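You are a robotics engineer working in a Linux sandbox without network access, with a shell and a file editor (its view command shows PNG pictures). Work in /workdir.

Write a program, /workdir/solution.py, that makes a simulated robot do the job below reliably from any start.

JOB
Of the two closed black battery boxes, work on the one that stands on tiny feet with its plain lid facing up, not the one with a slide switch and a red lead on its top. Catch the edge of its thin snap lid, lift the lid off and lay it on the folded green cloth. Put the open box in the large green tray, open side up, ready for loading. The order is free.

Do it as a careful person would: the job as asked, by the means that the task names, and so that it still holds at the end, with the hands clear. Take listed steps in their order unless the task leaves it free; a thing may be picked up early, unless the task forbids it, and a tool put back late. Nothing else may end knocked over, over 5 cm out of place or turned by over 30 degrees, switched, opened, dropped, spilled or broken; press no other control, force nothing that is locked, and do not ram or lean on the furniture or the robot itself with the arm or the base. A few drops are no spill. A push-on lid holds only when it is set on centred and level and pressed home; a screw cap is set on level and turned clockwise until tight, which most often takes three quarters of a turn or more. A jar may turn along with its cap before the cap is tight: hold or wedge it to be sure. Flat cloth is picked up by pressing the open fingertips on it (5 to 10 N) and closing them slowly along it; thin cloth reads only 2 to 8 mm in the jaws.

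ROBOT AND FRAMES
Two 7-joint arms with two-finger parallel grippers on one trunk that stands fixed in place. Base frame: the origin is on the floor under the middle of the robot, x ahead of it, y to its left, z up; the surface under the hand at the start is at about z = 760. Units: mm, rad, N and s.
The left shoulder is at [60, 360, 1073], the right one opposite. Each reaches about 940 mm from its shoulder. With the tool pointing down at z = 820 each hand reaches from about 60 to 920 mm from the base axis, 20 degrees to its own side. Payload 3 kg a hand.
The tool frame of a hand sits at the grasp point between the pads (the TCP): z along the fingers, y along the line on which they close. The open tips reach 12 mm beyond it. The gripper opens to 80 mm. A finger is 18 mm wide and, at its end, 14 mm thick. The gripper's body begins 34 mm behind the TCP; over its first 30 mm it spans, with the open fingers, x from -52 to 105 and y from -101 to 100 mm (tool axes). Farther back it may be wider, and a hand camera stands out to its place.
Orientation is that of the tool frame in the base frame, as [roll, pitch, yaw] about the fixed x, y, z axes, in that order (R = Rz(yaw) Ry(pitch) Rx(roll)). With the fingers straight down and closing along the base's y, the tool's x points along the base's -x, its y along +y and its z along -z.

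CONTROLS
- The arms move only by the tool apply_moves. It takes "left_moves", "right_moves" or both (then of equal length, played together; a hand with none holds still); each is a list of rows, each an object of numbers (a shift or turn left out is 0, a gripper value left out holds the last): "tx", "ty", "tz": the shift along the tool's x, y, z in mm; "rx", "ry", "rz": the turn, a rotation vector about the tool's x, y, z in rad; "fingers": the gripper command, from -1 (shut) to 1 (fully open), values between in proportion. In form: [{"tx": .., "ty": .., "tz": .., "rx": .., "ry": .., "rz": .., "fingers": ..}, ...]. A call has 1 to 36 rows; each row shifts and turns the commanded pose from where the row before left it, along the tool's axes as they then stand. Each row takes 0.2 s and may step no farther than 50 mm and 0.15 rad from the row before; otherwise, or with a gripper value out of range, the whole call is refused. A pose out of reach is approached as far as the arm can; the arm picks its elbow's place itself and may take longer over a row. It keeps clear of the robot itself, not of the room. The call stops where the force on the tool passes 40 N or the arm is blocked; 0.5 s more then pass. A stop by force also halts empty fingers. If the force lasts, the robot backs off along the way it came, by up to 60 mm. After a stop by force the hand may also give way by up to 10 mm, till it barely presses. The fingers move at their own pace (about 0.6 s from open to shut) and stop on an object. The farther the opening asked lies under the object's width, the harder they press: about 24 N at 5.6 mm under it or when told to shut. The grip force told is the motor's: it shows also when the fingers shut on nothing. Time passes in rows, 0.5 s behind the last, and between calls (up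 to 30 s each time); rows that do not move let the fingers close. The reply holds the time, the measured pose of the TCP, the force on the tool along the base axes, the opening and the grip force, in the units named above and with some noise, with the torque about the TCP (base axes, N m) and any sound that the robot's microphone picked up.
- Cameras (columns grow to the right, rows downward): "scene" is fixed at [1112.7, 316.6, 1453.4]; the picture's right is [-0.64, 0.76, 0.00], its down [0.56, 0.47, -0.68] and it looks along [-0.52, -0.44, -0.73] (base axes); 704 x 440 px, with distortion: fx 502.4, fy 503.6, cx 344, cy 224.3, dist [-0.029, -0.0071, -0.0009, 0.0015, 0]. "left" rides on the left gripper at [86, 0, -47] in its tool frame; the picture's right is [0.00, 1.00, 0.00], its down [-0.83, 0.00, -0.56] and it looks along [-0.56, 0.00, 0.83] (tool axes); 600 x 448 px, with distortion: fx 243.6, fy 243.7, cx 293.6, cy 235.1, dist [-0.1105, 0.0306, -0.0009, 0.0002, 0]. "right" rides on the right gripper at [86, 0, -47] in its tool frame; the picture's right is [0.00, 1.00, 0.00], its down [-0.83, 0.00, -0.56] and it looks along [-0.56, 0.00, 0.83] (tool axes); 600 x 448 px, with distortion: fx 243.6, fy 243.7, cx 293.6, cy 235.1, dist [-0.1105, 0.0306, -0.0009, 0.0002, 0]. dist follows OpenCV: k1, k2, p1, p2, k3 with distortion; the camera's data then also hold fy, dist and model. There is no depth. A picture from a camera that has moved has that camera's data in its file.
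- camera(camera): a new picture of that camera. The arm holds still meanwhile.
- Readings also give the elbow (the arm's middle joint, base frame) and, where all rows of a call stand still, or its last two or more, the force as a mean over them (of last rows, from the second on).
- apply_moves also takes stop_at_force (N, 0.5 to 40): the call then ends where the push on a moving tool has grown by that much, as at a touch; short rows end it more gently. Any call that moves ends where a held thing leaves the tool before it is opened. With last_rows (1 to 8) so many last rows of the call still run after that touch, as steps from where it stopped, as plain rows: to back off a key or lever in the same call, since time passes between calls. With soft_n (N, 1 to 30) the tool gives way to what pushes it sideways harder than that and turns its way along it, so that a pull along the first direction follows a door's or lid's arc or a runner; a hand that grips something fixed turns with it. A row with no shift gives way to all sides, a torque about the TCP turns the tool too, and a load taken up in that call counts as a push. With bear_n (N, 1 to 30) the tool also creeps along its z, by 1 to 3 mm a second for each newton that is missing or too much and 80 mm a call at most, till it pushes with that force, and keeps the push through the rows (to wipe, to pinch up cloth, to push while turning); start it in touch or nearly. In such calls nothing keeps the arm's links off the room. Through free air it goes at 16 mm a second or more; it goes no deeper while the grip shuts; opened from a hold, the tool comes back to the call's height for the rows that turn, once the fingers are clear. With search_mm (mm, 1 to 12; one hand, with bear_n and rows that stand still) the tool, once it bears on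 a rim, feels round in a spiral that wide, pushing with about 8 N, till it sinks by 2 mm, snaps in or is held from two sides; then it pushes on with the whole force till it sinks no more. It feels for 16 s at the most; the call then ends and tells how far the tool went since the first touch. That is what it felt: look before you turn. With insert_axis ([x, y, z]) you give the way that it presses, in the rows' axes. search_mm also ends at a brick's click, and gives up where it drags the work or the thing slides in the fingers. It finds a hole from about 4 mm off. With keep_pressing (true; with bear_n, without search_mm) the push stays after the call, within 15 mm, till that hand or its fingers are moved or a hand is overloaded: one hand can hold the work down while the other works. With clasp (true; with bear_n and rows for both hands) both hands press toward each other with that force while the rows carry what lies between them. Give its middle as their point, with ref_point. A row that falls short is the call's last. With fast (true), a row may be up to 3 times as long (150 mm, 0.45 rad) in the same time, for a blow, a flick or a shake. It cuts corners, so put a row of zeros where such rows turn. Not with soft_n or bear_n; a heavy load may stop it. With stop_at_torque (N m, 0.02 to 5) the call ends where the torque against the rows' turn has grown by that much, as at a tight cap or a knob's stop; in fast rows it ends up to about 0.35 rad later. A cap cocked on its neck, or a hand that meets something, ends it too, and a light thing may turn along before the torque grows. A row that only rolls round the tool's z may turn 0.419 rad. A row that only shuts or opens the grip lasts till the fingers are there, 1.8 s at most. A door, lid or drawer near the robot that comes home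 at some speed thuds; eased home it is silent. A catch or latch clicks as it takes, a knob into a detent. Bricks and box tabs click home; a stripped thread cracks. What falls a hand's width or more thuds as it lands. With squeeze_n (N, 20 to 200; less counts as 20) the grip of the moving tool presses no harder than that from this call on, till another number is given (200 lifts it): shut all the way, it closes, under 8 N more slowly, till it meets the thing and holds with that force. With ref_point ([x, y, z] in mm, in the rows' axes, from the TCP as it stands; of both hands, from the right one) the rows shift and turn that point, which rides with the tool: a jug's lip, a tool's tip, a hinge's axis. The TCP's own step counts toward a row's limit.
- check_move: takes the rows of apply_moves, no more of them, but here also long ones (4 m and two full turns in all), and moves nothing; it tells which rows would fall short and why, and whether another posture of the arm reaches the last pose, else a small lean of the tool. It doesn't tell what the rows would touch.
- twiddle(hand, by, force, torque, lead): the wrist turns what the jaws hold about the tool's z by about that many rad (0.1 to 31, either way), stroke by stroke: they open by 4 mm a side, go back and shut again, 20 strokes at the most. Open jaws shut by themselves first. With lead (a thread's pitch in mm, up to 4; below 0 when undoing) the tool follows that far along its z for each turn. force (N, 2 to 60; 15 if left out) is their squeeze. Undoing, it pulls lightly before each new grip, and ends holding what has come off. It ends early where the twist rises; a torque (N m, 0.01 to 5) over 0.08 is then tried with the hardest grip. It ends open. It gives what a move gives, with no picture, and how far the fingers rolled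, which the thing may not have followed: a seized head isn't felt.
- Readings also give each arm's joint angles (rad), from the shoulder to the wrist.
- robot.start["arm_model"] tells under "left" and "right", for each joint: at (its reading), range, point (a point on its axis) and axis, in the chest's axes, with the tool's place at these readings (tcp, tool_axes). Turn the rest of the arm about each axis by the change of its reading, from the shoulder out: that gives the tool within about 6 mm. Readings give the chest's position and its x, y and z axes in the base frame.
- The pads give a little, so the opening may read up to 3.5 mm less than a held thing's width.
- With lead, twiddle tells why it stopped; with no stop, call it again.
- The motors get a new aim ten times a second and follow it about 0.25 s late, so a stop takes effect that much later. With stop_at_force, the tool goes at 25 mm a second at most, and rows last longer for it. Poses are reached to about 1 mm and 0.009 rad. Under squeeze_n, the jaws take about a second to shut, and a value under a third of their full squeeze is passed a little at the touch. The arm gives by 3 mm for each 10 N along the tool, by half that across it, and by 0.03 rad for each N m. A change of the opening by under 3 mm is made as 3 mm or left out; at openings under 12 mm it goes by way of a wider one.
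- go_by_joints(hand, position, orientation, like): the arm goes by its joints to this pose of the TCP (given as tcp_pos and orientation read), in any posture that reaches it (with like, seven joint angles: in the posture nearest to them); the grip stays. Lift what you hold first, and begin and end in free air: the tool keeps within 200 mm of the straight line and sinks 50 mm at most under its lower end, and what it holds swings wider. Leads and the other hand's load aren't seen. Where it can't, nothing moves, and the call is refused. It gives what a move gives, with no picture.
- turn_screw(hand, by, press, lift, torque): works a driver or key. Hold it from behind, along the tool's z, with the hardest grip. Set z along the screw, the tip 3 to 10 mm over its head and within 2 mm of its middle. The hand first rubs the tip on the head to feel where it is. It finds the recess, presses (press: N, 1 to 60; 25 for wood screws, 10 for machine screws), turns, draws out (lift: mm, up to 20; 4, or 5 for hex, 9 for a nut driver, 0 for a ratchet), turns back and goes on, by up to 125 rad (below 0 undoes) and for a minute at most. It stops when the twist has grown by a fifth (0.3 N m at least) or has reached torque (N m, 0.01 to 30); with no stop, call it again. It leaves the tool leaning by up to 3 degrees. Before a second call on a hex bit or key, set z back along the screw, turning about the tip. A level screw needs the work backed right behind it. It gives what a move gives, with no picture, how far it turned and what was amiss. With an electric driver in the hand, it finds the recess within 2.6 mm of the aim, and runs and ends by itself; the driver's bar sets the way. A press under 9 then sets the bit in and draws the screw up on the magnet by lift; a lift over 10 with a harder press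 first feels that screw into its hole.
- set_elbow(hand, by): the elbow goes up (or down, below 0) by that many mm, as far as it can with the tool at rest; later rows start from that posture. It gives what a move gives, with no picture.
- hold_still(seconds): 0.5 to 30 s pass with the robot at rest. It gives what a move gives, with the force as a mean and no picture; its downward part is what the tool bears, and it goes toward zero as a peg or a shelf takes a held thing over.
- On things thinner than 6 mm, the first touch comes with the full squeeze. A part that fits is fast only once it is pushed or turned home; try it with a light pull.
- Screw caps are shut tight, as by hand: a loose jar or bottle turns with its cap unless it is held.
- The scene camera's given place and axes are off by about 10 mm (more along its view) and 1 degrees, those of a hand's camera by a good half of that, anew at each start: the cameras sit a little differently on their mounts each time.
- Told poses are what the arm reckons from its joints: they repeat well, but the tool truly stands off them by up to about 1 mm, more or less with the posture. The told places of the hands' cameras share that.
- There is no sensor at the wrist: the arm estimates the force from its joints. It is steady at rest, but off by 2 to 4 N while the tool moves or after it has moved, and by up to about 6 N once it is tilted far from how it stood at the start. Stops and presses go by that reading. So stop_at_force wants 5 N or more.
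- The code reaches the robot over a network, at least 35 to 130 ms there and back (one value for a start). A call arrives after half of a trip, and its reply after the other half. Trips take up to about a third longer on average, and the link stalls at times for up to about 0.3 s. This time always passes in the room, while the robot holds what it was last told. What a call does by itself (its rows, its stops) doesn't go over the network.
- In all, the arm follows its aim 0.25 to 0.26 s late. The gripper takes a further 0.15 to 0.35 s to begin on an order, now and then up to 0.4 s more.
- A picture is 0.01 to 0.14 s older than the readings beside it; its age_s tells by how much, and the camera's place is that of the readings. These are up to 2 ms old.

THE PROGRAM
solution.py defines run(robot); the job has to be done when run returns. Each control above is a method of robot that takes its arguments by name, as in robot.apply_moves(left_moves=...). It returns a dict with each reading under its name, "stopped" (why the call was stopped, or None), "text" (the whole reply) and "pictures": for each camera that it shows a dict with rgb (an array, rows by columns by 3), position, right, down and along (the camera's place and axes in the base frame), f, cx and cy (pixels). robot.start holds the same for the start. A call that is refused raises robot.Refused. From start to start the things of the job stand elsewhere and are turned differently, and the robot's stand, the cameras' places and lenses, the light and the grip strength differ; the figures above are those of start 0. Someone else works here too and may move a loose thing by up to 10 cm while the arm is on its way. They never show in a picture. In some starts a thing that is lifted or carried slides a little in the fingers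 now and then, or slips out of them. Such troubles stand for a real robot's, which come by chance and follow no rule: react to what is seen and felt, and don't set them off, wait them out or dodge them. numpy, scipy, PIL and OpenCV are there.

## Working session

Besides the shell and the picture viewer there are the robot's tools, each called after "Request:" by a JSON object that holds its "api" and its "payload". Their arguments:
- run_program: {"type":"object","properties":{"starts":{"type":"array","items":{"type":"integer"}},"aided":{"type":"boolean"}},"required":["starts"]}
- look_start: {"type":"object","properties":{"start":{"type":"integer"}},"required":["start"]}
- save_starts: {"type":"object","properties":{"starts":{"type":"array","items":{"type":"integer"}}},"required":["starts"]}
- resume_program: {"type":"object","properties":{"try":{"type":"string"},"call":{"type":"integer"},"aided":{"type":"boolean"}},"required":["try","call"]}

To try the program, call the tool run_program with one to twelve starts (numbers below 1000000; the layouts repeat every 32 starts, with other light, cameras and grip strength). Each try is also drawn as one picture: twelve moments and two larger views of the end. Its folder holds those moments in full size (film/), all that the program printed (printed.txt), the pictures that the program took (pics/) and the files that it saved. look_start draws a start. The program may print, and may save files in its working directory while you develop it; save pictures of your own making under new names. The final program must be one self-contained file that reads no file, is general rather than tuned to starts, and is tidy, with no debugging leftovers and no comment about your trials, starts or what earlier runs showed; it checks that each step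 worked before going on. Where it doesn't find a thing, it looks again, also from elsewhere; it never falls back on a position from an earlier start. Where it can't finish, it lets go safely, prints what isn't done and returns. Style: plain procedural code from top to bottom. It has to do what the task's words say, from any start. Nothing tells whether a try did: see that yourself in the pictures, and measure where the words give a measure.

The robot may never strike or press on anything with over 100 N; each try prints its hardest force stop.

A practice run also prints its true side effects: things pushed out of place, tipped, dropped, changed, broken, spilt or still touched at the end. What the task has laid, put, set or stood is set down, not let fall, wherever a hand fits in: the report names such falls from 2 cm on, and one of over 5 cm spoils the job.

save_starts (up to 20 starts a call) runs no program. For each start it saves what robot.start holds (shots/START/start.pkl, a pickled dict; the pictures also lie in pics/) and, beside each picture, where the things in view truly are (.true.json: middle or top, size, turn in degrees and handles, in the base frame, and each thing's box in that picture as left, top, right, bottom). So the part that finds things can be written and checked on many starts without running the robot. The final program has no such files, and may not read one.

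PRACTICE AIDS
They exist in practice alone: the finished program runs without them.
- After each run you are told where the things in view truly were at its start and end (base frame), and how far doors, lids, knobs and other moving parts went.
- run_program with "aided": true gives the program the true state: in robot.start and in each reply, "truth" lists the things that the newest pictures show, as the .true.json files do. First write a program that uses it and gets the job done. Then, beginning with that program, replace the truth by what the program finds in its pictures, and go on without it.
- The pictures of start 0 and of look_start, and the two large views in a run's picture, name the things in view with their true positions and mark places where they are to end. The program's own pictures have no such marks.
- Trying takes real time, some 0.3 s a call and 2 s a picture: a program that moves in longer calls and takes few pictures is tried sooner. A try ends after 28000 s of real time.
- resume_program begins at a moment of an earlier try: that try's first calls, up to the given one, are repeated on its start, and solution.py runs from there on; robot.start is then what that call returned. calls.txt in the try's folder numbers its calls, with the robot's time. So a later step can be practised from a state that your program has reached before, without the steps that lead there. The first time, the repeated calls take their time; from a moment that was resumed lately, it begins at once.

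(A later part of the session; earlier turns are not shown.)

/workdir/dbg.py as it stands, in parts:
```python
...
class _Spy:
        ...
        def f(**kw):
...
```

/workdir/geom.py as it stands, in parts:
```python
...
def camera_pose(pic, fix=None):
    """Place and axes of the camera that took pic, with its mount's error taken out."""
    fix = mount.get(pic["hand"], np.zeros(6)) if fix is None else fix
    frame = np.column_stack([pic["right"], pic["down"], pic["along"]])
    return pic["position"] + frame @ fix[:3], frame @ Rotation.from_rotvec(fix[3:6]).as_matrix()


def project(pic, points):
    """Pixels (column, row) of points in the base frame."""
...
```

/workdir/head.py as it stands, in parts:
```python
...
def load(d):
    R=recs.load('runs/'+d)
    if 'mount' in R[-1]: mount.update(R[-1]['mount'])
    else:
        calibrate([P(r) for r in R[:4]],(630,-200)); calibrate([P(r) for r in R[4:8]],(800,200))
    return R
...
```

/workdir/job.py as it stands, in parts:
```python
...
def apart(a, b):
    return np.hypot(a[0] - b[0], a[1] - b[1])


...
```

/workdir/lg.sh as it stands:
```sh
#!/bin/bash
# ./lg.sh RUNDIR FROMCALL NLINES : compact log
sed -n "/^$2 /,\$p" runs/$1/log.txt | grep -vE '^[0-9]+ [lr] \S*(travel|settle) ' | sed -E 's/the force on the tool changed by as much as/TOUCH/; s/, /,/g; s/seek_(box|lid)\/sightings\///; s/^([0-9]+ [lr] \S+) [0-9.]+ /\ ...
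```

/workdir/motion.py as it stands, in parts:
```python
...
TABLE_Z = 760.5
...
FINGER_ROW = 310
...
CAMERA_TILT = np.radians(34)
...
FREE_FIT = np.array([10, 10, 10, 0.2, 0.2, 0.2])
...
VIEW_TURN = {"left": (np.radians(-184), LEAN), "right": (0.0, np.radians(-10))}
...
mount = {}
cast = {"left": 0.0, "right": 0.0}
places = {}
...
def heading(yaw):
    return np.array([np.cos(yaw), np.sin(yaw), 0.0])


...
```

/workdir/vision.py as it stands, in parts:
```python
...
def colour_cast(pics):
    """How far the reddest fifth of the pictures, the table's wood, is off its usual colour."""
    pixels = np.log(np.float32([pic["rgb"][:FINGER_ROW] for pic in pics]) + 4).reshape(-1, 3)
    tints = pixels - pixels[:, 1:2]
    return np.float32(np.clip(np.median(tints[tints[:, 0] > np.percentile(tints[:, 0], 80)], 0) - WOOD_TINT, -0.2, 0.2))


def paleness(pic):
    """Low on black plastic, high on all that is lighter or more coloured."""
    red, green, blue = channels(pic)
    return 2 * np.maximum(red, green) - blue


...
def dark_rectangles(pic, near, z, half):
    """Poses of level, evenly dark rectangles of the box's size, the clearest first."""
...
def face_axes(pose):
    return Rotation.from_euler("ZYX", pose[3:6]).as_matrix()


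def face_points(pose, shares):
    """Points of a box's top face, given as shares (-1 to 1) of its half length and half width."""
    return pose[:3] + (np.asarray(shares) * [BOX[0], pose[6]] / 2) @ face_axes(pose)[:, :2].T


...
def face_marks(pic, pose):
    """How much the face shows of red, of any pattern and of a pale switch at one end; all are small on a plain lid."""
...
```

View /workdir/pics/a.png

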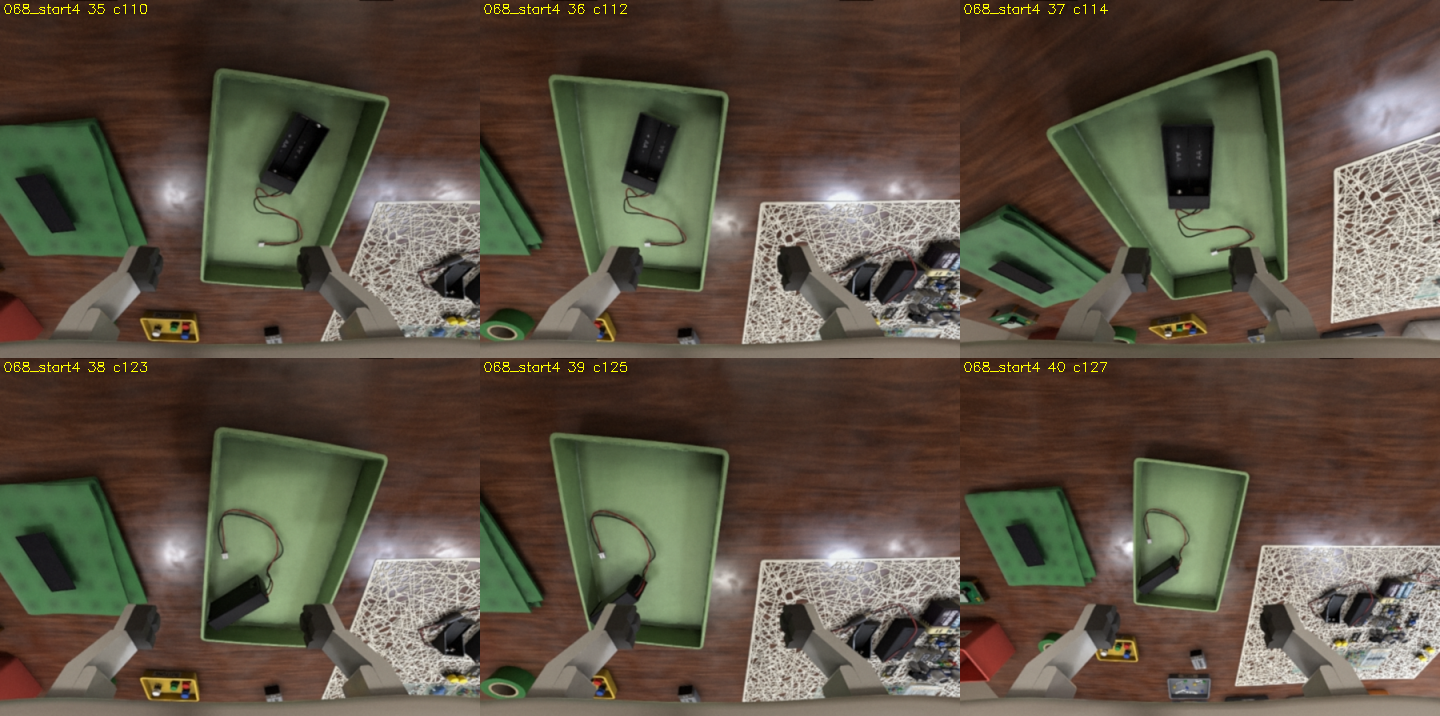

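```bash
cd /workdir && python3 recs.py 0.8 3 068_start7:19-21 068_start10:45,46,47,54,55,57 && ./lg.sh 068_start7 50 40; ./lg.sh 068_start10 76 110
```

```text
50 r lift_lid/toss/inspect (box[580,-41,771],180,0) (lid[580,-41,781],180,0)
52 r lift_lid/toss/inspect (box[580,-41,771],180,0) (lid[580,-41,781],180,0)
 thing plain [579.4 -41.2 781. ] [89.8 -0.7 -1.9] 1.0 0.03 0.038 0.08
54 r lift_lid/toss/grip_box/hover (box[580,-41,771],180,0) (lid[580,-41,781],180,0)
 hover [579.2 -41.4 781. ] [89.5 -0.6 -1.9] 1.0
55 r lift_lid/toss/grip_box [579.3,-21.5,812.5] [3.14,-0.004,-1.581] [1.0,1.4,1.6] g 43.1 0.0 
56 r lift_lid/toss/grip_box [580.5,-21.4,781.7] [3.14,-0.004,-1.581] [0.9,0.0,2.6] g 43.1 0.0 
57 r lift_lid/toss/grip_box/fingers [580.3,-21.6,781.7] [-3.138,0.001,-1.574] [0.9,0.2,3.4] g 32.5 21.7 
58 r lift_lid/toss [579.9,-22.0,875.4] [-3.14,0.001,-1.574] [-0.4,2.8,0.5] g 32.5 21.1 
59 r lift_lid/toss [573.0,-74.9,876.1] [-2.162,0.0,-1.578] [3.9,-0.5,0.7] g 32.5 20.5 heard: pop
60 r lift_lid/toss/fingers [573.0,-74.9,876.0] [-2.162,0.0,-1.578] [3.8,-0.4,0.9] g 80.1 0.1 
61 r lift_lid/toss [572.8,-74.7,925.2] [-3.141,0.003,-1.573] [0.4,0.9,1.6] g 80.1 0.0 
RES tossed [(box[611.0,-93.0,772.0],180.0,1),(lid[619.0,-102.0,782.0],-15.0,179)]
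63 r inspect (box[611,-93,772],180,1) (lid[619,-102,782],-15,179)
67 r seek_box/sightings (box[611,-93,772],180,1) (lid[619,-102,782],-15,179)
69 r inspect (box[611,-93,772],180,1) (lid[619,-102,782],-15,179)
73 r seek_box/sightings (box[611,-93,772],180,1) (lid[619,-102,782],-15,179)
75 r inspect (box[611,-93,772],180,1) (lid[619,-102,782],-15,179)
79 r seek_box/sightings (box[611,-93,772],180,1) (lid[619,-102,782],-15,179)
81 r seek_box/sightings (box[611,-93,772],180,1)
83 r seek_box/sightings (box[611,-93,772],180,1) (lid[619,-102,782],-15,179)
85 r inspect (box[611,-93,772],180,1) (lid[619,-102,782],-15,179)
 thing side [ 636.2 -106. 780.8] [72.3 7.6 39.8] 0.76 0.06 0.059 0.11
 thing hollow [609.6 -93.2 785.1] [87.7 7.7 2. ] 0.52 0.08 0.269 1.0
PRINT Stopped: the battery box was not found
88 l set_down/let_go/fingers [539.3,330.7,999.5] [3.136,-0.437,-0.066] [2.6,0.5,0.4] g 52.6 0.0 
89 l rest [539.8,329.8,999.6] [3.138,-0.437,-0.066] [2.2,0.5,1.0] g 52.6 0.1 
90 r set_down/let_go/fingers [611.4,13.6,874.0] [3.14,-0.178,3.14] [1.7,0.3,2.0] g 80.1 0.1 
91 r rest [502.3,-500.3,1000.7] [-3.142,-0.176,-3.14] [1.7,1.5,2.3] g 80.1 0.1 
PRINT NOT done: the lid lies on the cloth
PRINT NOT done: the open box stands in the tray
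76 r lay_lid/toss/grip_box [649.4,-194.4,779.5] [-3.14,0.006,2.801] [-0.7,1.2,-0.1] g 42.0 0.1 
77 r lay_lid/toss/grip_box/fingers [649.4,-194.4,779.5] [3.136,0.001,2.801] [0.0,1.4,-0.6] g 32.5 21.7 
78 r lay_lid/toss [649.2,-194.1,875.4] [3.136,0.001,2.801] [-1.7,0.3,-1.0] g 32.5 21.6 
79 r lay_lid/toss [606.3,-316.8,876.1] [-2.332,0.002,2.8] [0.1,-0.1,-0.6] g 32.5 22.3 
80 r lay_lid/toss/fingers [606.3,-316.8,876.2] [-2.332,0.004,2.8] [0.2,-0.1,-0.5] g 80.0 0.2 
81 r lay_lid/toss [606.2,-316.9,925.7] [-3.138,-0.003,2.803] [-0.8,0.1,-0.5] g 80.0 0.0 
RES tossed [(box[558.0,-326.0,776.0],-111.0,90),(lid[690.0,-406.0,781.0],-110.0,0)]
83 r inspect (box[558,-326,776],-111,90) (lid[690,-406,781],-110,0)
 thing underside [ 558.8 -335.4 764.4] [-8.4 -1.1 -8.1] 0.83 0.2 0.119 0.26
87 r seek_box/sightings (box[558,-326,776],-111,90) (lid[690,-406,781],-110,0)
89 r inspect (box[558,-326,776],-111,90) (lid[690,-406,781],-110,0)
 thing side [ 559.3 -328. 789.5] [170.9 0.2 -11.6] 0.82 0.04 0.028 0.1
93 r view (box[558,-326,776],-111,90) (lid[690,-406,781],-110,0)
95 r inspect (box[558,-326,776],-111,90) (lid[690,-406,781],-110,0)
 thing plain [ 690.8 -406.1 780.6] [160.3 -1.1 -1.9] 0.99 0.04 0.043 0.13
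99 r view (box[558,-326,776],-111,90) (lid[690,-406,781],-110,0)
101 r move_box/grip_box/hover (box[558,-326,776],-111,90) (lid[690,-406,781],-110,0)
 hover [ 559.1 -327.7 789.5] [172.3 0.2 -11.6] 0.45
103 r inspect (box[558,-326,776],-111,90) (lid[690,-406,781],-110,0)
 thing side [ 559.1 -328. 789.8] [170.8 0.6 -8.5] 0.8 0.04 0.029 0.1
107 r view (box[558,-326,776],-111,90) (lid[690,-406,781],-110,0)
109 r inspect (box[558,-326,776],-111,90) (lid[690,-406,781],-110,0)
 thing plain [ 690.8 -406.2 780.7] [160.3 -1.2 -1.6] 0.98 0.04 0.044 0.14
113 r view (box[558,-326,776],-111,90) (lid[690,-406,781],-110,0)
115 r move_box/grip_box/hover (box[558,-326,776],-111,90) (lid[690,-406,781],-110,0)
 hover [ 559.4 -328.1 789.8] [171.1 0.6 -8.5] 0.56
116 r move_box/grip_box [579.4,-330.3,820.8] [-3.14,0.0,2.989] [-0.8,-0.3,0.5] g 32.5 0.1 
117 r move_box/grip_box [579.6,-330.1,790.6] [-3.14,0.0,2.989] [-1.2,0.1,0.4] g 32.5 0.1 
118 r move_box/grip_box/fingers [579.5,-330.1,790.7] [-3.14,0.0,2.989] [-1.3,0.2,0.5] g 15.1 22.2 
119 r move_box/hoist (box[558,-325,777],140,90) (lid[690,-406,781],-110,0)
120 r move_box/hoist [579.5,-329.8,825.6] [3.138,-0.01,2.99] [-0.8,1.4,-0.6] g 15.1 22.0 
121 r move_box/hoist (box[558,-325,812],138,90) (lid[690,-406,781],-110,0)
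 width 66 True
122 r move_box/set_down/lower [579.4,-329.6,804.6] [3.138,-0.01,2.99] [-0.1,-0.9,1.2] g 15.1 22.1 
123 r move_box/set_down/lower [578.9,-329.7,790.9] [3.138,-0.01,2.99] [-2.0,0.8,0.0] g 15.1 22.0 TOUCH 
124 r move_box/set_down/let_go/fingers [578.9,-329.7,790.8] [3.138,-0.01,2.99] [-1.8,0.7,-0.3] g 25.1 0.0 
125 r move_box/set_down/let_go/rise [579.2,-329.7,835.2] [3.138,-0.009,2.99] [0.6,1.0,-1.5] g 25.1 0.1 
127 r inspect (box[574,-364,780],80,159) (lid[690,-406,781],-110,0)
131 r seek_box/sightings (box[596,-294,797],-46,61) (lid[690,-406,781],-110,0)
133 r inspect (box[620,-299,769],131,180) (lid[690,-406,781],-110,0)
 thing underside [ 619.8 -298.8 771.3] [39.4 -9.5 -2.6] 0.66 0.03 0.066 0.34
137 r view (box[620,-299,769],131,180) (lid[690,-406,781],-110,0)
139 r inspect (box[620,-299,769],131,180) (lid[690,-406,781],-110,0)
 thing plain [ 690.8 -406.2 780.3] [160.4 -0.8 -1.8] 0.98 0.04 0.046 0.14
 thing hollow [ 623.2 -301. 768.8] [39. -2.4 21.7] 0.61 0.11 0.146 0.21
143 r view (box[620,-299,769],131,180) (lid[690,-406,781],-110,0)
 draw [ 587.5 -330.4 779.5] 176 0 35
145 r move_box/grip_box/draw_clear/come_down_on/lower [587.1,-331.3,802.0] [3.043,0.003,1.499] [-0.4,1.0,-1.3] g 2.2 0.1 
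146 r move_box/grip_box/draw_clear/come_down_on/lower [587.9,-331.2,788.2] [3.042,0.002,1.499] [0.5,1.4,0.7] g 2.2 0.4 TOUCH 
147 r move_box/grip_box/draw_clear [554.3,-329.0,774.2] [3.044,0.004,1.499] [-1.2,-0.3,-0.8] g 2.2 0.0 
148 r move_box/grip_box/draw_clear/rise [553.7,-328.6,835.8] [3.044,0.004,1.499] [-0.1,-0.4,-1.0] g 2.2 0.1 
150 r inspect (box[612,-303,769],144,180) (lid[690,-406,781],-110,0)
 thing underside [ 613.2 -303.3 770.3] [ 55.8 -9.5 -10.2] 0.71 0.03 0.087 0.26
154 r seek_box/sightings (box[612,-303,769],144,180) (lid[690,-406,781],-110,0)
156 r inspect (box[612,-303,769],144,180) (lid[690,-406,781],-110,0)
 thing plain [ 612.9 -303.4 773. ] [55. -4. -2.3] 0.79 0.02 0.045 0.34
160 r seek_box/sightings (box[612,-303,769],144,180) (lid[690,-406,781],-110,0)
162 r inspect (box[612,-303,769],144,180) (lid[690,-406,781],-110,0)
 thing plain [ 690.7 -406.3 780.7] [160.2 -1. -2.3] 1.0 0.04 0.044 0.13
166 r seek_box/sightings (box[612,-303,769],144,180) (lid[690,-406,781],-110,0)
168 r inspect (box[612,-303,769],144,180) (lid[690,-406,781],-110,0)
172 r inspect (box[612,-303,769],144,180) (lid[690,-406,781],-110,0)
176 r seek_box/sightings (box[612,-303,769],144,180) (lid[690,-406,781],-110,0)
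178 r seek_box/sightings (box[612,-303,769],144,180) (lid[690,-406,781],-110,0)
180 r inspect (box[612,-303,769],144,180) (lid[690,-406,781],-110,0)
 thing plain [ 613.2 -302.9 773.9] [54.8 -2.1 -6.1] 0.72 0.02 0.044 0.31
PRINT Stopped: the battery box was not found
183 l set_down/let_go/fingers [540.5,330.4,999.9] [3.138,-0.434,-0.072] [-1.3,1.0,-2.3] g 52.8 0.1 
184 l rest [540.5,330.4,999.9] [3.138,-0.434,-0.072] [-1.3,1.1,-2.2] g 52.8 0.0 
185 r set_down/let_go/fingers [577.6,-272.0,874.7] [-3.14,-0.174,-3.141] [-2.0,-0.2,0.1] g 12.2 0.1 
186 r rest [500.0,-500.3,1000.1] [3.14,-0.178,-3.142] [0.0,-0.4,0.0] g 12.2 0.1 
PRINT Done: the lid lies on the cloth
PRINT NOT done: the open box stands in the tray
```

View /workdir/pics/a.png

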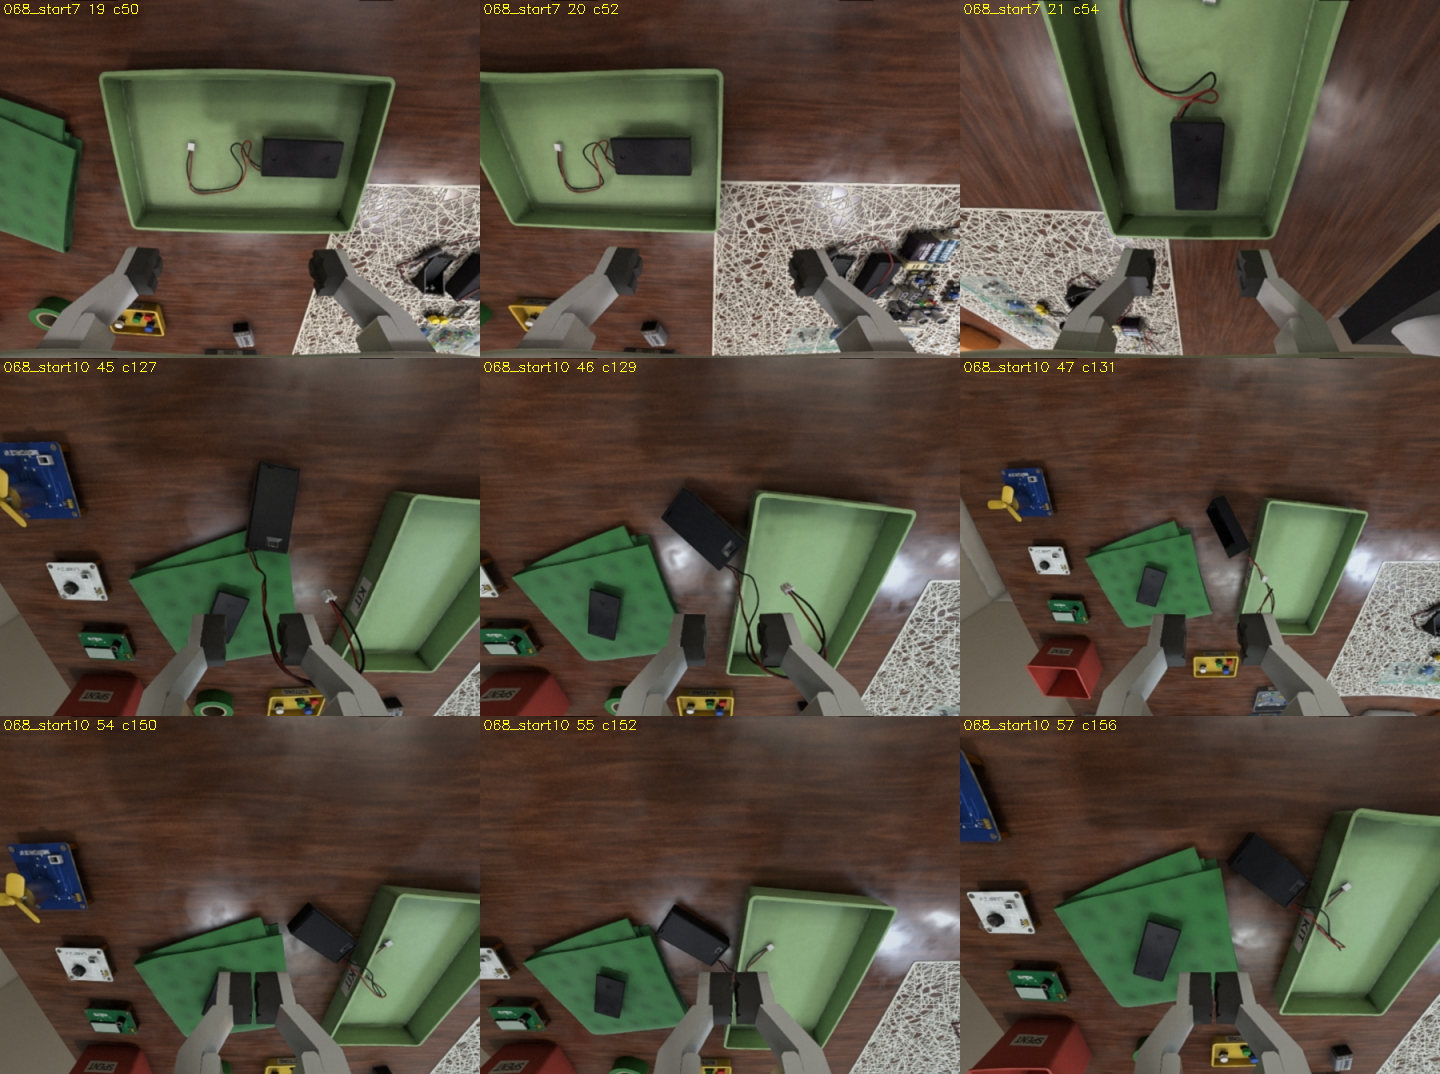

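```bash
cd /workdir
cat head.py dbg.py; nproc; free -g | head -2; python3 -c "
import recs
R=recs.load('runs/068_start10'); r=R[54]; print(r.keys()); print(r['who']); print([t for t in r['truth'] if 'footed' in t['name']]); print(r['places'].keys())"; ls -d runs/*/ | wc -l
```

```text
for f in ('motion','geom','vision','job'): exec(open(f+'.py').read())
import recs,time,pickle
np.set_printoptions(precision=1,suppress=True,linewidth=200)
log=print
def P(r):
    p=dict(r['pic'],hand=r['cam']); p['pale']=paleness(p); return p
def T(r,n):
    for t in r['truth']:
        if t['name']==n and 'yaw' in t: return np.array(t.get('centre',t.get('top'))),t['yaw']
def load(d):
    R=recs.load('runs/'+d)
    if 'mount' in R[-1]: mount.update(R[-1]['mount'])
    else:
        calibrate([P(r) for r in R[:4]],(630,-200)); calibrate([P(r) for r in R[4:8]],(800,200))
    return R
def crop(p,c,h=60,sc=3,pale=False):
    u=project(p,c).round().astype(int); im=p['rgb'] if not pale else np.uint8(np.clip((p['pale']-3)*90,0,255))
    im=cv2.getRectSubPix(im,(2*h,2*h),(float(u[0]),float(u[1])))
    if not pale: im=(255*(im/255)**0.6).astype(np.uint8)
    return cv2.resize(im,None,fx=sc,fy=sc,interpolation=cv2.INTER_CUBIC)
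def setcast(R):
    for h in cast: cast[h]=colour_cast([r['pic'] for r in R if r['cam']==h and 'survey' in r['who']])


import pickle as _pk
_run = run
np.set_printoptions(precision=1, suppress=True, linewidth=300)
_recs = []
def log(*a):
    open('log.txt', 'a').write(' '.join(str(x) for x in a) + '\n')
class _Spy:
    def __init__(s, r):
        s.r = r; s.start = r.start; s.Refused = r.Refused; s.n = 0
    def __getattr__(s, name):
        def f(**kw):
            out = getattr(s.r, name)(**kw)
            if name != 'check_move': s.n += 1
            import sys
            fr = sys._getframe(1); who = []
            while fr and fr.f_code.co_name != 'run':
                if fr.f_code.co_name not in ('play', 'move'): who.append(fr.f_code.co_name)
                fr = fr.f_back
            who = '/'.join(who[::-1]).replace('work/', '').replace('/look', '').replace('/view', '')
            if name == 'camera':
                c = kw['camera']; p = out['pictures'][c]
                k = len(_recs)
                tr = [t for t in out.get('truth', []) if any(w in t['name'] for w in ('footed', 'cloth', 'kit tray', 'flat battery box', 'lead'))]
                _recs.append(dict(call=s.n, cam=c, who=who, truth=tr, mount=dict(mount), places=dict(places), pic={a: b for a, b in p.items() if a != 'rgb'}, jpg=cv2.imencode('.png', p['rgb'])[1],
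                                  read={a: b for a, b in out.items() if a not in ('pictures', 'truth', 'text')}))
                _pk.dump(_recs[-1], open(f'rec{k:03d}.pkl', 'wb'))
                log(s.n, 'PIC', k, c[0], who, *[(t['name'][15:], [int(v) for v in t['centre']], int(t['yaw']), t['tilt']) for t in tr if 'footed battery' in t['name'] and 'yaw' in t])
            elif name == 'apply_moves':
                h = 'left' if 'left_moves' in kw else 'right'
                log(s.n, h[0], who, out['clock'], out[h + '_tcp_pos'], out[h + '_orientation'], out[h + '_force'], 'g', out[h + '_finger_gap'], out[h + '_gripper_force'],
                    (out['stopped'] or '').split('):')[-1][:45], *[l for l in out['text'].split('\n') if l.startswith('heard')])
            return out
        return f
def run(robot):
    import builtins
    globals()['print'] = lambda *a: (builtins.print(*a), log('PRINT', *a))
    _run(_Spy(robot))
2
               total        used        free      shared  buff/cache   available
Mem:               3           0           3           0           0           3
dict_keys(['call', 'cam', 'who', 'truth', 'mount', 'places', 'pic', 'jpg', 'read'])
seek_box/sightings/inspect
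[{'name': 'footed battery box', 'centre': [612.0, -303.0, 769.0], 'size': [33.0, 68.0, 17.0], 'yaw': 144.0, 'tilt': 180, 'foot_top_z': [760.0, 777.0]}, {'name': 'footed battery box lid', 'centre': [690.0, -406.0, 781.0], 'size': [33.0, 68.0, 2.0], 'yaw': -110.0, 'tilt': 0, 'foot_top_z': [780.0, 782.0], 'handles': [[690.0, -406.0, 781.0]]}, {'name': 'footed box plug', 'centre': [627.0, -223.0, 765.0], 'size': [6.0, 4.0, 7.0], 'yaw': -135.0, 'tilt': 94, 'foot_top_z': [762.0, 768.0]}]
dict_keys(['tray', 'cloth', 'box', 'others', 'lead', 'lid', 'doubted'])
181
```

```bash
cd /workdir && cat > t_collect.py <<'EOF'
# collects inspect pairs with truth into bench.pkl (png kept encoded)
import glob,pickle,os,numpy as np,cv2
exec(open('head.py').read())
out=[]
for d in sorted(glob.glob('runs/0[3-9]*_start*')):
    if int(d[5:8])<35: continue
    fs=sorted(glob.glob(d+'/rec*.pkl'))
    if not fs: continue
    R=[pickle.load(open(f,'rb')) for f in fs]
    sv={h:[dict(rgb=cv2.imdecode(r['jpg'],1)) for r in R if r['cam']==h and 'survey' in r['who']] for h in ('left','right')}
    if not (sv['left'] and sv['right']): 
        cs=None
    else: cs={h:colour_cast(sv[h]) for h in sv}
    i=0
    while i<len(R)-1:
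        a,b=R[i],R[i+1]
        if a['who'].endswith('inspect') and b['who']==a['who'] and a['cam']==b['cam'] and b['call']-a['call']<=3:
            ta={t['name']:t for t in a['truth'] if 'yaw' in t}; tb={t['name']:t for t in b['truth'] if 'yaw' in t}
            t={**tb,**ta}
            same=all(np.linalg.norm(np.array(ta[k]['centre'])-tb[k]['centre'])<2 for k in ta if k in tb and 'footed battery' in k)
            if same and any('footed battery' in k for k in t):
                out.append(dict(d=d[5:],i=i,call=a['call'],who=a['who'],truth=t,cast=cs,mount=a['mount'],places=a['places'],cam=a['cam'],pics=[a['pic'],b['pic']]))
            i+=2
        else: i+=1
# resumed runs: take the cast of a full run of the same start
by={}
for o in out:
    if o['cast'] is not None: by[o['d'].split('_')[1]]=o['cast']
for o in out:
    if o['cast'] is None: o['cast']=by.get(o['d'].split('_')[1])
out=[o for o in out if o['cast'] is not None]
pickle.dump(out,open('bench.pkl','wb'))
import collections
C=collections.Counter()
for o in out:
    b=o['truth'].get('footed battery box')
    if b: C[int(b['tilt']+7)//15*15]+=1
print(len(out),sorted(C.items()))
EOF
time python3 t_collect.py
```

```text
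736 [(0, 449), (15, 1), (30, 7), (60, 1), (90, 196), (105, 6), (165, 5), (180, 71)]
real	0m12.826s
user	0m8.425s
sys	0m1.839s
```

```bash
cd /workdir && cat > t_bench.py <<'EOF'
exec(open('head.py').read())
B=pickle.load(open('bench.pkl','rb'))
def setup(o):
    mount.clear(); mount.update(o['mount']); cast.update(o['cast']); places.clear(); places.update(o['places'])
    pics=[]
    for k,p in enumerate(o['pics']):
        r=pickle.load(open(f"runs/{o['d']}/rec{o['i']+k:03d}.pkl",'rb'))
        p=dict(p,rgb=cv2.imdecode(r['jpg'],1),hand=o['cam']); p['pale']=paleness(p); pics.append(p)
    return pics
def near_of(o):
    turn=VIEW_TURN[o['cam']]; back=175*np.tan(CAMERA_TILT+turn[1]-np.radians(10))
    return np.mean([p['position'] for p in o['pics']],0)+back*heading(turn[0])
def pick(name='footed battery box',reach=70,per=2):
    seen={}; out=[]
    for o in B:
        b=o['truth'].get(name)
        if not b or apart(near_of(o),b['centre'])>reach: continue
        key=(o['d'].split('_')[1],*np.round(np.array(b['centre'])/4),round(b['yaw']/6),round(b['tilt']/10))
        seen[key]=seen.get(key,0)+1
        if seen[key]<=per: out.append(o)
    return out
def kind(o):
    b=o['truth']['footed battery box']; l=o['truth'].get('footed battery box lid')
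    d=np.linalg.norm(np.array(b['centre'])-l['centre']) if l else 999
    st='closed' if d<13 else 'lidnear' if d<55 else 'open'
    return st+'-'+('up' if b['tilt']<12 else 'side' if abs(b['tilt']-90)<12 else 'down' if b['tilt']>168 else 'lean')
if __name__=='__main__':
    import collections
    S=pick(); print(len(S),sorted(collections.Counter(kind(o) for o in S).items()))
    S=pick(per=1); print(len(S),sorted(collections.Counter(kind(o) for o in S).items()))
    print(len(pick('footed battery box lid',per=1)))
EOF
python3 t_bench.py
```

```text
397 [('closed-lean', 3), ('closed-side', 44), ('closed-up', 177), ('lidnear-lean', 4), ('lidnear-up', 19), ('open-down', 37), ('open-lean', 5), ('open-side', 18), ('open-up', 90)]
278 [('closed-lean', 3), ('closed-side', 31), ('closed-up', 151), ('lidnear-lean', 2), ('lidnear-up', 9), ('open-down', 26), ('open-lean', 3), ('open-side', 10), ('open-up', 43)]
284
```

```bash
cd /workdir && cat > t_new.py <<'EOF'
exec(open('t_bench.py').read().split("if __name__")[0])
def outline(pic, pose, shares, depth):
    points, frame = face_points(pose, shares), face_axes(pose)
    facing = ((camera_pose(pic)[0] - points) * (np.trunc(shares) @ frame[:, :2].T)).sum(-1, keepdims=True) > 0
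    return project(pic, points - depth * facing * frame[:, 2])

def face_edges(pic, pose, reach, depth):
    flanks, ends = np.linspace(-0.85, 0.85, 22), np.linspace(-0.75, 0.75, 10)
    shares = np.array([[s, way] for way in (-1, 1) for s in flanks] + [[way, s] for way in (-1, 1) for s in ends])
    pixels = outline(pic, pose, shares, depth)
    along = outline(pic, pose, shares + 0.05 * (np.abs(shares) < 1), depth) - pixels
    out = along[:, ::-1] * [1, -1] / np.linalg.norm(along, axis=1, keepdims=True)
    out *= np.sign((out * (pixels - pixels.mean(0))).sum(1, keepdims=True))
    steps = np.arange(-reach - 1, reach + 1.1, 0.5)
    rays = np.float32(pixels[:, None] + steps[:, None] * out[:, None])
    profile = cv2.remap(pic["pale"], rays[..., 0], rays[..., 1], cv2.INTER_LINEAR, borderMode=cv2.BORDER_REPLICATE)
    profile = np.minimum(profile, np.percentile(profile[:, 0], 70) + 0.75)
    rise = profile[:, 4:] - profile[:, :-4]
    pick = (rise * (1 - 0.3 * np.abs(steps[2:-2]) / reach)).argmax(1)
    seen = (pixels > 3).all(1) & (pixels < [pic["pale"].shape[1] - 3, FINGER_ROW]).all(1)
    clear = rise[np.arange(len(pick)), pick] > 0.2
    return shares[seen], out[seen], (pixels + steps[2:-2][pick, None] * out)[seen], clear[seen]

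def fit_face(pics, guess, spread, depth=0.0):
    start, spread = np.append(guess, 0.5), np.append(spread, [0.1, 0.3])
    pose = start
    for reach in (12, 10, 8, 6, 4, 4):
        found = [face_edges(pic, pose, reach, depth) for pic in pics]
        clear = np.concatenate([edges[3] for edges in found])
        if clear.sum() < 15:
            return guess, 0.0
        def offsets(p):
            return np.concatenate([((outline(pic, p, shares, depth) - edge) * out).sum(1) - p[7]
                                   for pic, (shares, out, edge, _) in zip(pics, found)])
        for scale in (reach / 2, reach / 4):
            weight = clear / (1 + (offsets(pose) / scale) ** 2)
            pose = least_squares(lambda p: np.append(offsets(p) * weight, 2 * (p - start) / spread),
                                 pose, x_scale=spread).x
    return pose[:7], float(np.mean(clear & (np.abs(offsets(pose)) < 1.5)))
EOF
cat > t_run1.py <<'EOF'
import os,sys; os.environ['OMP_NUM_THREADS']='1'; os.environ['OPENBLAS_NUM_THREADS']='1'
exec(open('t_new.py').read()); cv2.setNumThreads(1)
S=pick(per=1); ids={id(o) for o in S}
S+=[o for o in pick('footed battery box lid',per=1) if id(o) not in ids]
k=int(sys.argv[1]); res={}
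for n,o in enumerate(S):
    if n%2!=k: continue
    pics=setup(o); near=near_of(o)
    tr=[t['centre'] for nm,t in o['truth'].items() if 'footed battery' in nm]
    gs=[g for pic in pics for z in (20,3) for g in dark_rectangles(pic,near,TABLE_Z+z,180)]
    F=[]
    for g in gs:
        if min(apart(g,c) for c in tr)>50 or apart(g,near)>130: continue
        hyp=[(g,0)]
        if g[2]>TABLE_Z+10: hyp+=[(g,18),(g+[0,0,14,0,0,0,-14],0),(g+[0,0,14,0,0,0,-14],32)]
        for h,depth in hyp:
            pose,share=fit_face(pics,h,FREE_FIT,depth)
            F.append((pose,share,depth,np.transpose([face_marks(p,pose) for p in pics])))
    res[o['d'],o['i']]=F
pickle.dump(res,open(f'fits{k}.pkl','wb'))
EOF
(time python3 t_run1.py 0) 2>&1 | tail -4 & (python3 t_run1.py 1) 2>&1 | tail -4; wait
```

```text
Still running in the background as job /tmp/bash_jobs.1000/d5b60772a2f8 (pid 13156).
```

```bash
cd /workdir && python3 recs.py 0.8 3 068_start7:22,23,24,25,26,28
```

```text
(no output)
```

View /workdir/pics/a.png

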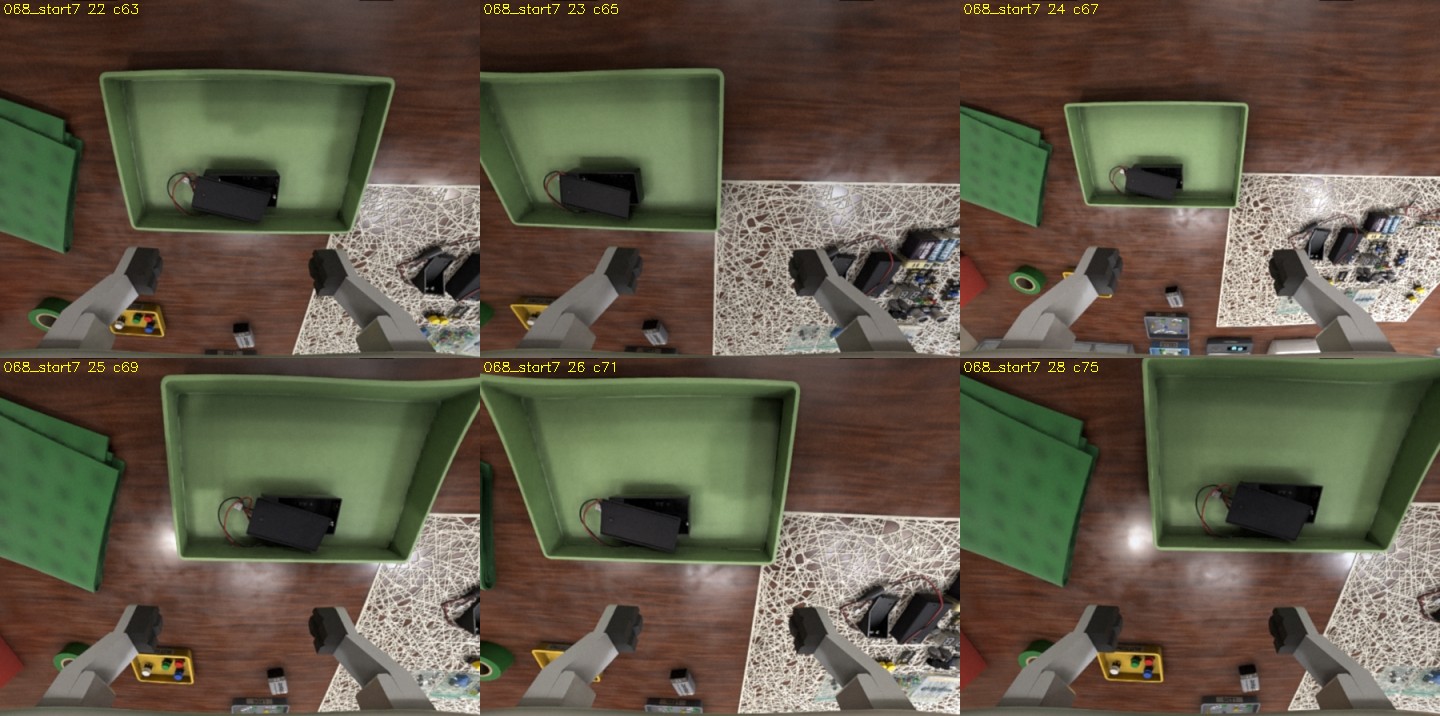

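```bash
cd /workdir && cat > t_an.py <<'EOF'
exec(open('t_new.py').read())
F={**pickle.load(open('fits0.pkl','rb')),**pickle.load(open('fits1.pkl','rb'))}
O={(o['d'],o['i']):o for o in B}
def best(fs,depth,narrow,c):
    q=[f for f in fs if f[2]==depth and (f[0][6]<25)==narrow and apart(f[0],c)<40]
    return max(q,key=lambda f:f[1]) if q else None
def desc(f,t):
    if f is None: return ' '*30+'-'
    p=f[0]; return f"{f[1]:.2f} e{apart(p,t['centre']):4.1f} z{p[2]-t['foot_top_z'][1]:5.1f} r{np.degrees(p[5]):4.0f} w{p[6]:3.0f}"
if __name__=='__main__':
    import sys,collections
    rows=collections.defaultdict(list)
    for key,fs in F.items():
        o=O[key]; t=o['truth'].get('footed battery box')
        if t and apart(near_of(o),t['centre'])<70: rows[kind(o)].append((key,[best(fs,d,n,t['centre']) for d,n in ((0,False),(18,False),(0,True),(32,True))],t))
        t=o['truth'].get('footed battery box lid'); b=o['truth'].get('footed battery box')
        if t and apart(near_of(o),t['centre'])<70 and (not b or apart(b['centre'],t['centre'])>55): rows['lid'].append((key,[best(fs,d,n,t['centre']) for d,n in ((0,False),(18,False),(0,True),(32,True))],t))
    for k,v in sorted(rows.items()):
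        print('==',k,len(v))
        for j,nm in enumerate(('face','solid','sideface','sidesolid')):
            a=np.array([[r[1][j][1],apart(r[1][j][0],r[2]['centre']),r[1][j][0][2]-r[2]['foot_top_z'][1],abs(np.degrees(r[1][j][0][5])),r[1][j][0][6]] for r in v if r[1][j] is not None]).reshape(-1,5)
            if len(a): print(f'  {nm:10s} n{len(a):4d} share',np.round(np.percentile(a[:,0],[0,10,50,90,100])*100),'xy',np.percentile(a[:,1],[50,90]),'z',np.percentile(a[:,2],[10,50,90]),'roll',np.percentile(a[:,3],[50,90]),'w',np.percentile(a[:,4],[10,50,90]))
        if k in sys.argv[1:]:
            for key,fs,t in v: print('    ',key[0],key[1],t['tilt'],' | '.join(desc(f,t) for f in fs))
EOF
python3 t_an.py closed-lean open-lean lidnear-lean lidnear-up
```

```text
== closed-lean 3
  face       n   3 share [70. 72. 83. 89. 91.] xy [3.8 4.1] z [-16.  -15.4 -12.5] roll [ 1.8 24.5] w [32. 32. 32.]
  solid      n   3 share [54. 55. 59. 62. 62.] xy [3.5 6.8] z [-16.4 -10.3  -4.4] roll [14.7 20.2] w [32. 32. 32.]
  sideface   n   3 share [30. 35. 52. 77. 83.] xy [5.4 7. ] z [-13.8  -8.1  -5.2] roll [ 7.6 14.8] w [18. 18. 18.]
  sidesolid  n   3 share [52. 52. 54. 68. 72.] xy [8.1 8.2] z [-14.9 -10.   -9. ] roll [15.1 15.5] w [18. 18. 18.]
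     044_start40 80 66 0.70 e 1.2 z-15.4 r -30 w 32 | 0.62 e 7.7 z -3.0 r -22 w 32 | 0.83 e 5.3 z -4.4 r  17 w 18 | 0.72 e 4.6 z -8.7 r   7 w 18
     053_start108 29 24 0.83 e 4.1 z-16.1 r  -1 w 32 | 0.59 e 3.3 z-18.0 r -15 w 32 | 0.52 e 7.4 z-15.3 r   1 w 18 | 0.52 e 8.2 z-16.1 r  15 w 18
     053_start108 25 18 0.91 e 3.8 z-11.8 r  -2 w 32 | 0.54 e 3.5 z-10.3 r -14 w 32 | 0.30 e 5.4 z -8.1 r  -8 w 18 | 0.54 e 8.1 z-10.0 r  16 w 18
== closed-side 40
  face       n  40 share [58. 59. 66. 81. 83.] xy [3.5 4.4] z [-15.7 -12.4 -11.8] roll [41.9 50. ] w [32. 32. 32.]
  solid      n  40 share [39. 42. 45. 62. 63.] xy [ 6.4 11. ] z [-19.5 -16.9 -15.8] roll [ 6.1 46. ] w [32. 32. 32.]
  sideface   n  40 share [95. 96. 98. 99. 99.] xy [1.2 2.2] z [-3.4 -2.7 -1.9] roll [2.3 4.6] w [18. 18. 18.]
  sidesolid  n  40 share [ 73.  77.  93.  99. 100.] xy [1.1 2.1] z [-2.1 -1.5 -0.7] roll [0.6 1.9] w [18. 18. 18.]
== closed-up 153
  face       n 153 share [ 88.  95.  99. 100. 100.] xy [1.1 1.8] z [-1.7 -0.5  0.8] roll [0.6 3. ] w [32.  32.  32.1]
  solid      n 153 share [67. 76. 88. 92. 96.] xy [1.6 3. ] z [1.1 2.5 3.5] roll [11.8 15. ] w [32. 32. 32.]
  sideface   n 153 share [38. 43. 48. 66. 67.] xy [3.9 7.2] z [ 1.4 15.8 17.9] roll [1.2 3.9] w [18. 18. 18.]
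  sidesolid  n 153 share [54. 59. 65. 74. 88.] xy [3.1 7.7] z [ 7.8 16.5 18.4] roll [ 8.4 13.5] w [18. 18. 18.]
== lid 95
  face       n  95 share [ 82.  93. 100. 100. 100.] xy [0.9 1.5] z [-2.5 -1.5 -0.7] roll [1.2 5.7] w [32. 32. 32.]
  solid      n  95 share [51. 69. 76. 88. 95.] xy [1.5 2.9] z [-2.   0.1  1.9] roll [ 7.2 15.7] w [32. 32. 32.]
  sideface   n  95 share [29. 40. 48. 66. 67.] xy [4.6 8.5] z [-1.7 14.3 18.3] roll [1.2 4.7] w [18. 18. 18.]
  sidesolid  n  95 share [47. 56. 64. 77. 84.] xy [3.9 8.5] z [ 1.  15.9 23.1] roll [ 8.4 23. ] w [18. 18. 18.]
== lidnear-lean 2
  face       n   2 share [46. 46. 47. 48. 48.] xy [15.4 20.6] z [-35.1 -27.3 -19.5] roll [3.8 5.8] w [32. 32. 32.]
  solid      n   2 share [35. 36. 39. 43. 44.] xy [14.9 18.1] z [-18.8 -18.3 -17.8] roll [11.4 17.3] w [32. 32. 32.]
  sideface   n   2 share [30. 30. 32. 34. 34.] xy [14.7 16.5] z [-0.4  0.4  1.2] roll [4.5 4.6] w [18. 18. 18.]
  sidesolid  n   2 share [37. 38. 44. 50. 52.] xy [22.3 29.2] z [-4.1 -1.3  1.6] roll [14.6 21. ] w [18. 18. 18.]
     058_start20 69 163 0.48 e21.9 z-37.1 r   1 w 32 | 0.44 e10.9 z-17.7 r   4 w 32 | 0.34 e12.5 z  1.4 r   5 w 18 | 0.52 e13.6 z  2.3 r  23 w 18
     058_start20 77 165 0.46 e 9.0 z-17.6 r  -6 w 32 | 0.35 e18.9 z-18.9 r -19 w 32 | 0.30 e16.9 z -0.6 r  -4 w 18 | 0.37 e31.0 z -4.8 r  -7 w 18
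== lidnear-up 12
  face       n  12 share [49. 53. 73. 91. 92.] xy [ 1.8 17. ] z [-9.6 -0.7  1.2] roll [2.8 7.3] w [32. 32. 32.]
  solid      n  12 share [56. 59. 64. 78. 84.] xy [ 2.7 17. ] z [0.1 2.6 7.6] roll [ 8.  12.5] w [32. 32. 32.]
  sideface   n  12 share [25. 43. 51. 67. 75.] xy [ 5.3 15.3] z [ 0.1  9.1 18.8] roll [2.  7.8] w [18. 18. 18.]
  sidesolid  n  12 share [38. 41. 54. 63. 77.] xy [ 6.2 20.6] z [ 8.8 16.2 22.2] roll [ 8.8 13.6] w [18. 18. 18.]
     048_start98 14 4 0.55 e10.3 z -5.0 r -10 w 32 | 0.61 e16.5 z  5.0 r  14 w 32 | 0.45 e 4.4 z  5.4 r  -2 w 18 | 0.56 e 6.1 z 20.1 r   6 w 18
     048_start98 143 4 0.88 e 2.5 z-10.1 r  -7 w 32 | 0.73 e 0.8 z -1.3 r  -7 w 32 | 0.52 e 7.3 z -1.2 r  -3 w 18 | 0.77 e 9.1 z -0.4 r  24 w 18
     058_start11 22 0 0.85 e 0.7 z -0.4 r  -7 w 32 | 0.84 e 0.6 z  0.2 r  -6 w 32 | 0.62 e 7.3 z  0.1 r  -8 w 18 | 0.50 e 6.0 z 24.4 r  -0 w 18
     058_start20 88 0 0.92 e 0.7 z -1.6 r   0 w 32 | 0.77 e 2.3 z  1.3 r  12 w 32 | 0.67 e 0.5 z 13.7 r  -1 w 18 | 0.63 e 2.1 z 14.5 r  -9 w 18
     048_start98 11 3 0.62 e15.8 z -0.5 r  -6 w 32 | 0.60 e13.9 z  4.4 r  -9 w 32 | 0.43 e16.0 z  6.2 r   3 w 18 | 0.52 e 6.5 z 17.3 r  -1 w 18
     048_start98 39 0 0.60 e 1.9 z  1.3 r  -0 w 32 | 0.62 e17.6 z  3.8 r -11 w 32 | 0.43 e 4.8 z 19.3 r   0 w 18 | 0.41 e 6.2 z 18.4 r  11 w 18
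     057_start124 22 1 0.88 e 0.9 z -0.9 r   1 w 32 | 0.78 e 3.1 z  0.1 r  -1 w 32 | 0.50 e 5.7 z  3.2 r   0 w 18 | 0.53 e35.7 z  8.5 r -14 w 18
     059_start20 18 0 0.91 e 1.6 z -0.7 r  -3 w 32 | 0.67 e 1.4 z  0.5 r   1 w 32 | 0.55 e 4.8 z 21.1 r   2 w 18 | 0.55 e 4.4 z 22.4 r   6 w 18
     068_start7 22 1 0.49 e 1.1 z  4.6 r  -2 w 32 | 0.59 e 4.2 z 10.1 r  -3 w 32 | 0.75 e27.9 z  0.5 r  39 w 18 | 0.58 e11.0 z 15.0 r -10 w 18
     048_start98 102 3 0.58 e17.1 z  0.7 r  -0 w 32 | 0.64 e17.0 z  4.1 r  -5 w 32 | 0.25 e 4.8 z 11.9 r  -4 w 18 | 0.38 e21.6 z 17.5 r  -9 w 18
     058_start20 22 0 0.90 e32.6 z-18.4 r   5 w 32 | 0.65 e 1.6 z  0.6 r  12 w 32 | 0.64 e 0.7 z 13.3 r  -2 w 18 | 0.60 e 1.2 z 14.0 r   9 w 18
     068_start7 25 1 0.53 e 0.3 z -0.6 r   1 w 32 | 0.56 e 1.0 z  7.9 r -10 w 32 | 0.50 e 9.2 z 13.0 r  -0 w 18 | 0.48 e 3.1 z 11.8 r  12 w 18
== open-down 26
  face       n  26 share [ 66.  80.  96. 100. 100.] xy [1.1 1.5] z [-5.3 -4.  -3.5] roll [3.2 6.6] w [32. 32. 32.]
  solid      n  26 share [75. 78. 82. 91. 95.] xy [1.4 2.6] z [-3.6 -2.2 -0.5] roll [ 4.8 13.7] w [32. 32. 32.]
  sideface   n  26 share [38. 42. 50. 61. 65.] xy [5.2 8.9] z [-3.8 11.7 15.7] roll [1.  3.2] w [18. 18. 18.]
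  sidesolid  n  26 share [59. 60. 64. 75. 79.] xy [6.3 9.1] z [ 5.6 13.1 16.3] roll [15.4 35. ] w [18. 18. 18.]
== open-lean 3
  face       n   3 share [ 47.  50.  62.  92. 100.] xy [1.9 2.3] z [-24.3 -15.7 -14.7] roll [13.3 31.8] w [32. 32. 32.]
  solid      n   3 share [35. 41. 62. 82. 87.] xy [6.  6.8] z [-24.3 -20.4 -14. ] roll [ 9.1 21.1] w [32. 32. 32.]
  sideface   n   3 share [32. 39. 66. 68. 69.] xy [6.2 6.3] z [-18.5 -12.9  -6.1] roll [3.9 7.1] w [18. 18. 18.]
  sidesolid  n   3 share [41. 42. 44. 69. 76.] xy [ 6.5 10.1] z [-22.2 -12.   -6.5] roll [ 4.7 13.3] w [18. 18. 18.]
     058_start20 58 163 1.00 e 1.9 z-14.5 r -13 w 32 | 0.87 e 6.0 z-12.4 r  24 w 32 | 0.66 e 6.2 z-12.9 r  -3 w 18 | 0.76 e 6.5 z-12.0 r   5 w 18
     059_start20 25 34 0.47 e 2.4 z-26.5 r  -2 w 32 | 0.62 e 5.8 z-25.2 r   4 w 32 | 0.32 e 3.5 z-19.8 r  -4 w 18 | 0.41 e11.0 z-24.7 r -15 w 18
     065_start127 37 107 0.62 e 1.4 z-15.7 r  36 w 32 | 0.35 e 7.0 z-20.4 r  -9 w 32 | 0.69 e 6.4 z -4.3 r   8 w 18 | 0.44 e 6.0 z -5.1 r   0 w 18
== open-side 10
  face       n  10 share [53. 55. 61. 64. 65.] xy [ 6.3 10.8] z [-37.1 -18.8   3.3] roll [21.6 35.3] w [32. 32. 32.]
  solid      n  10 share [37. 43. 46. 69. 80.] xy [ 8.4 10.4] z [-19.8  -4.   -1.3] roll [ 2.7 24.5] w [32. 32. 32.]
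  sideface   n  10 share [48. 62. 75. 82. 85.] xy [2.2 2.5] z [-7.3 -3.1 -2.3] roll [ 8.7 21.8] w [18. 18. 18.]
  sidesolid  n  10 share [36. 49. 71. 79. 80.] xy [2.3 3.2] z [-5.9 -3.6 -2.8] roll [6.5 8.2] w [18. 18. 18.]
== open-up 45
  face       n  45 share [73. 83. 92. 97. 99.] xy [0.8 1.8] z [-2.2 -1.  -0. ] roll [2.  4.4] w [32. 32. 32.]
  solid      n  45 share [59. 66. 77. 85. 91.] xy [1.2 2.9] z [-1.4  0.1  1.9] roll [ 9.2 13.2] w [32. 32. 32.]
  sideface   n  45 share [45. 55. 63. 75. 81.] xy [4.1 6.5] z [-0.4 13.5 16.3] roll [ 4.7 12.5] w [18. 18. 18.]
  sidesolid  n  45 share [51. 58. 64. 79. 81.] xy [5.6 7.6] z [ 0.7 14.6 17. ] roll [10.8 21.8] w [18. 18. 18.]
```

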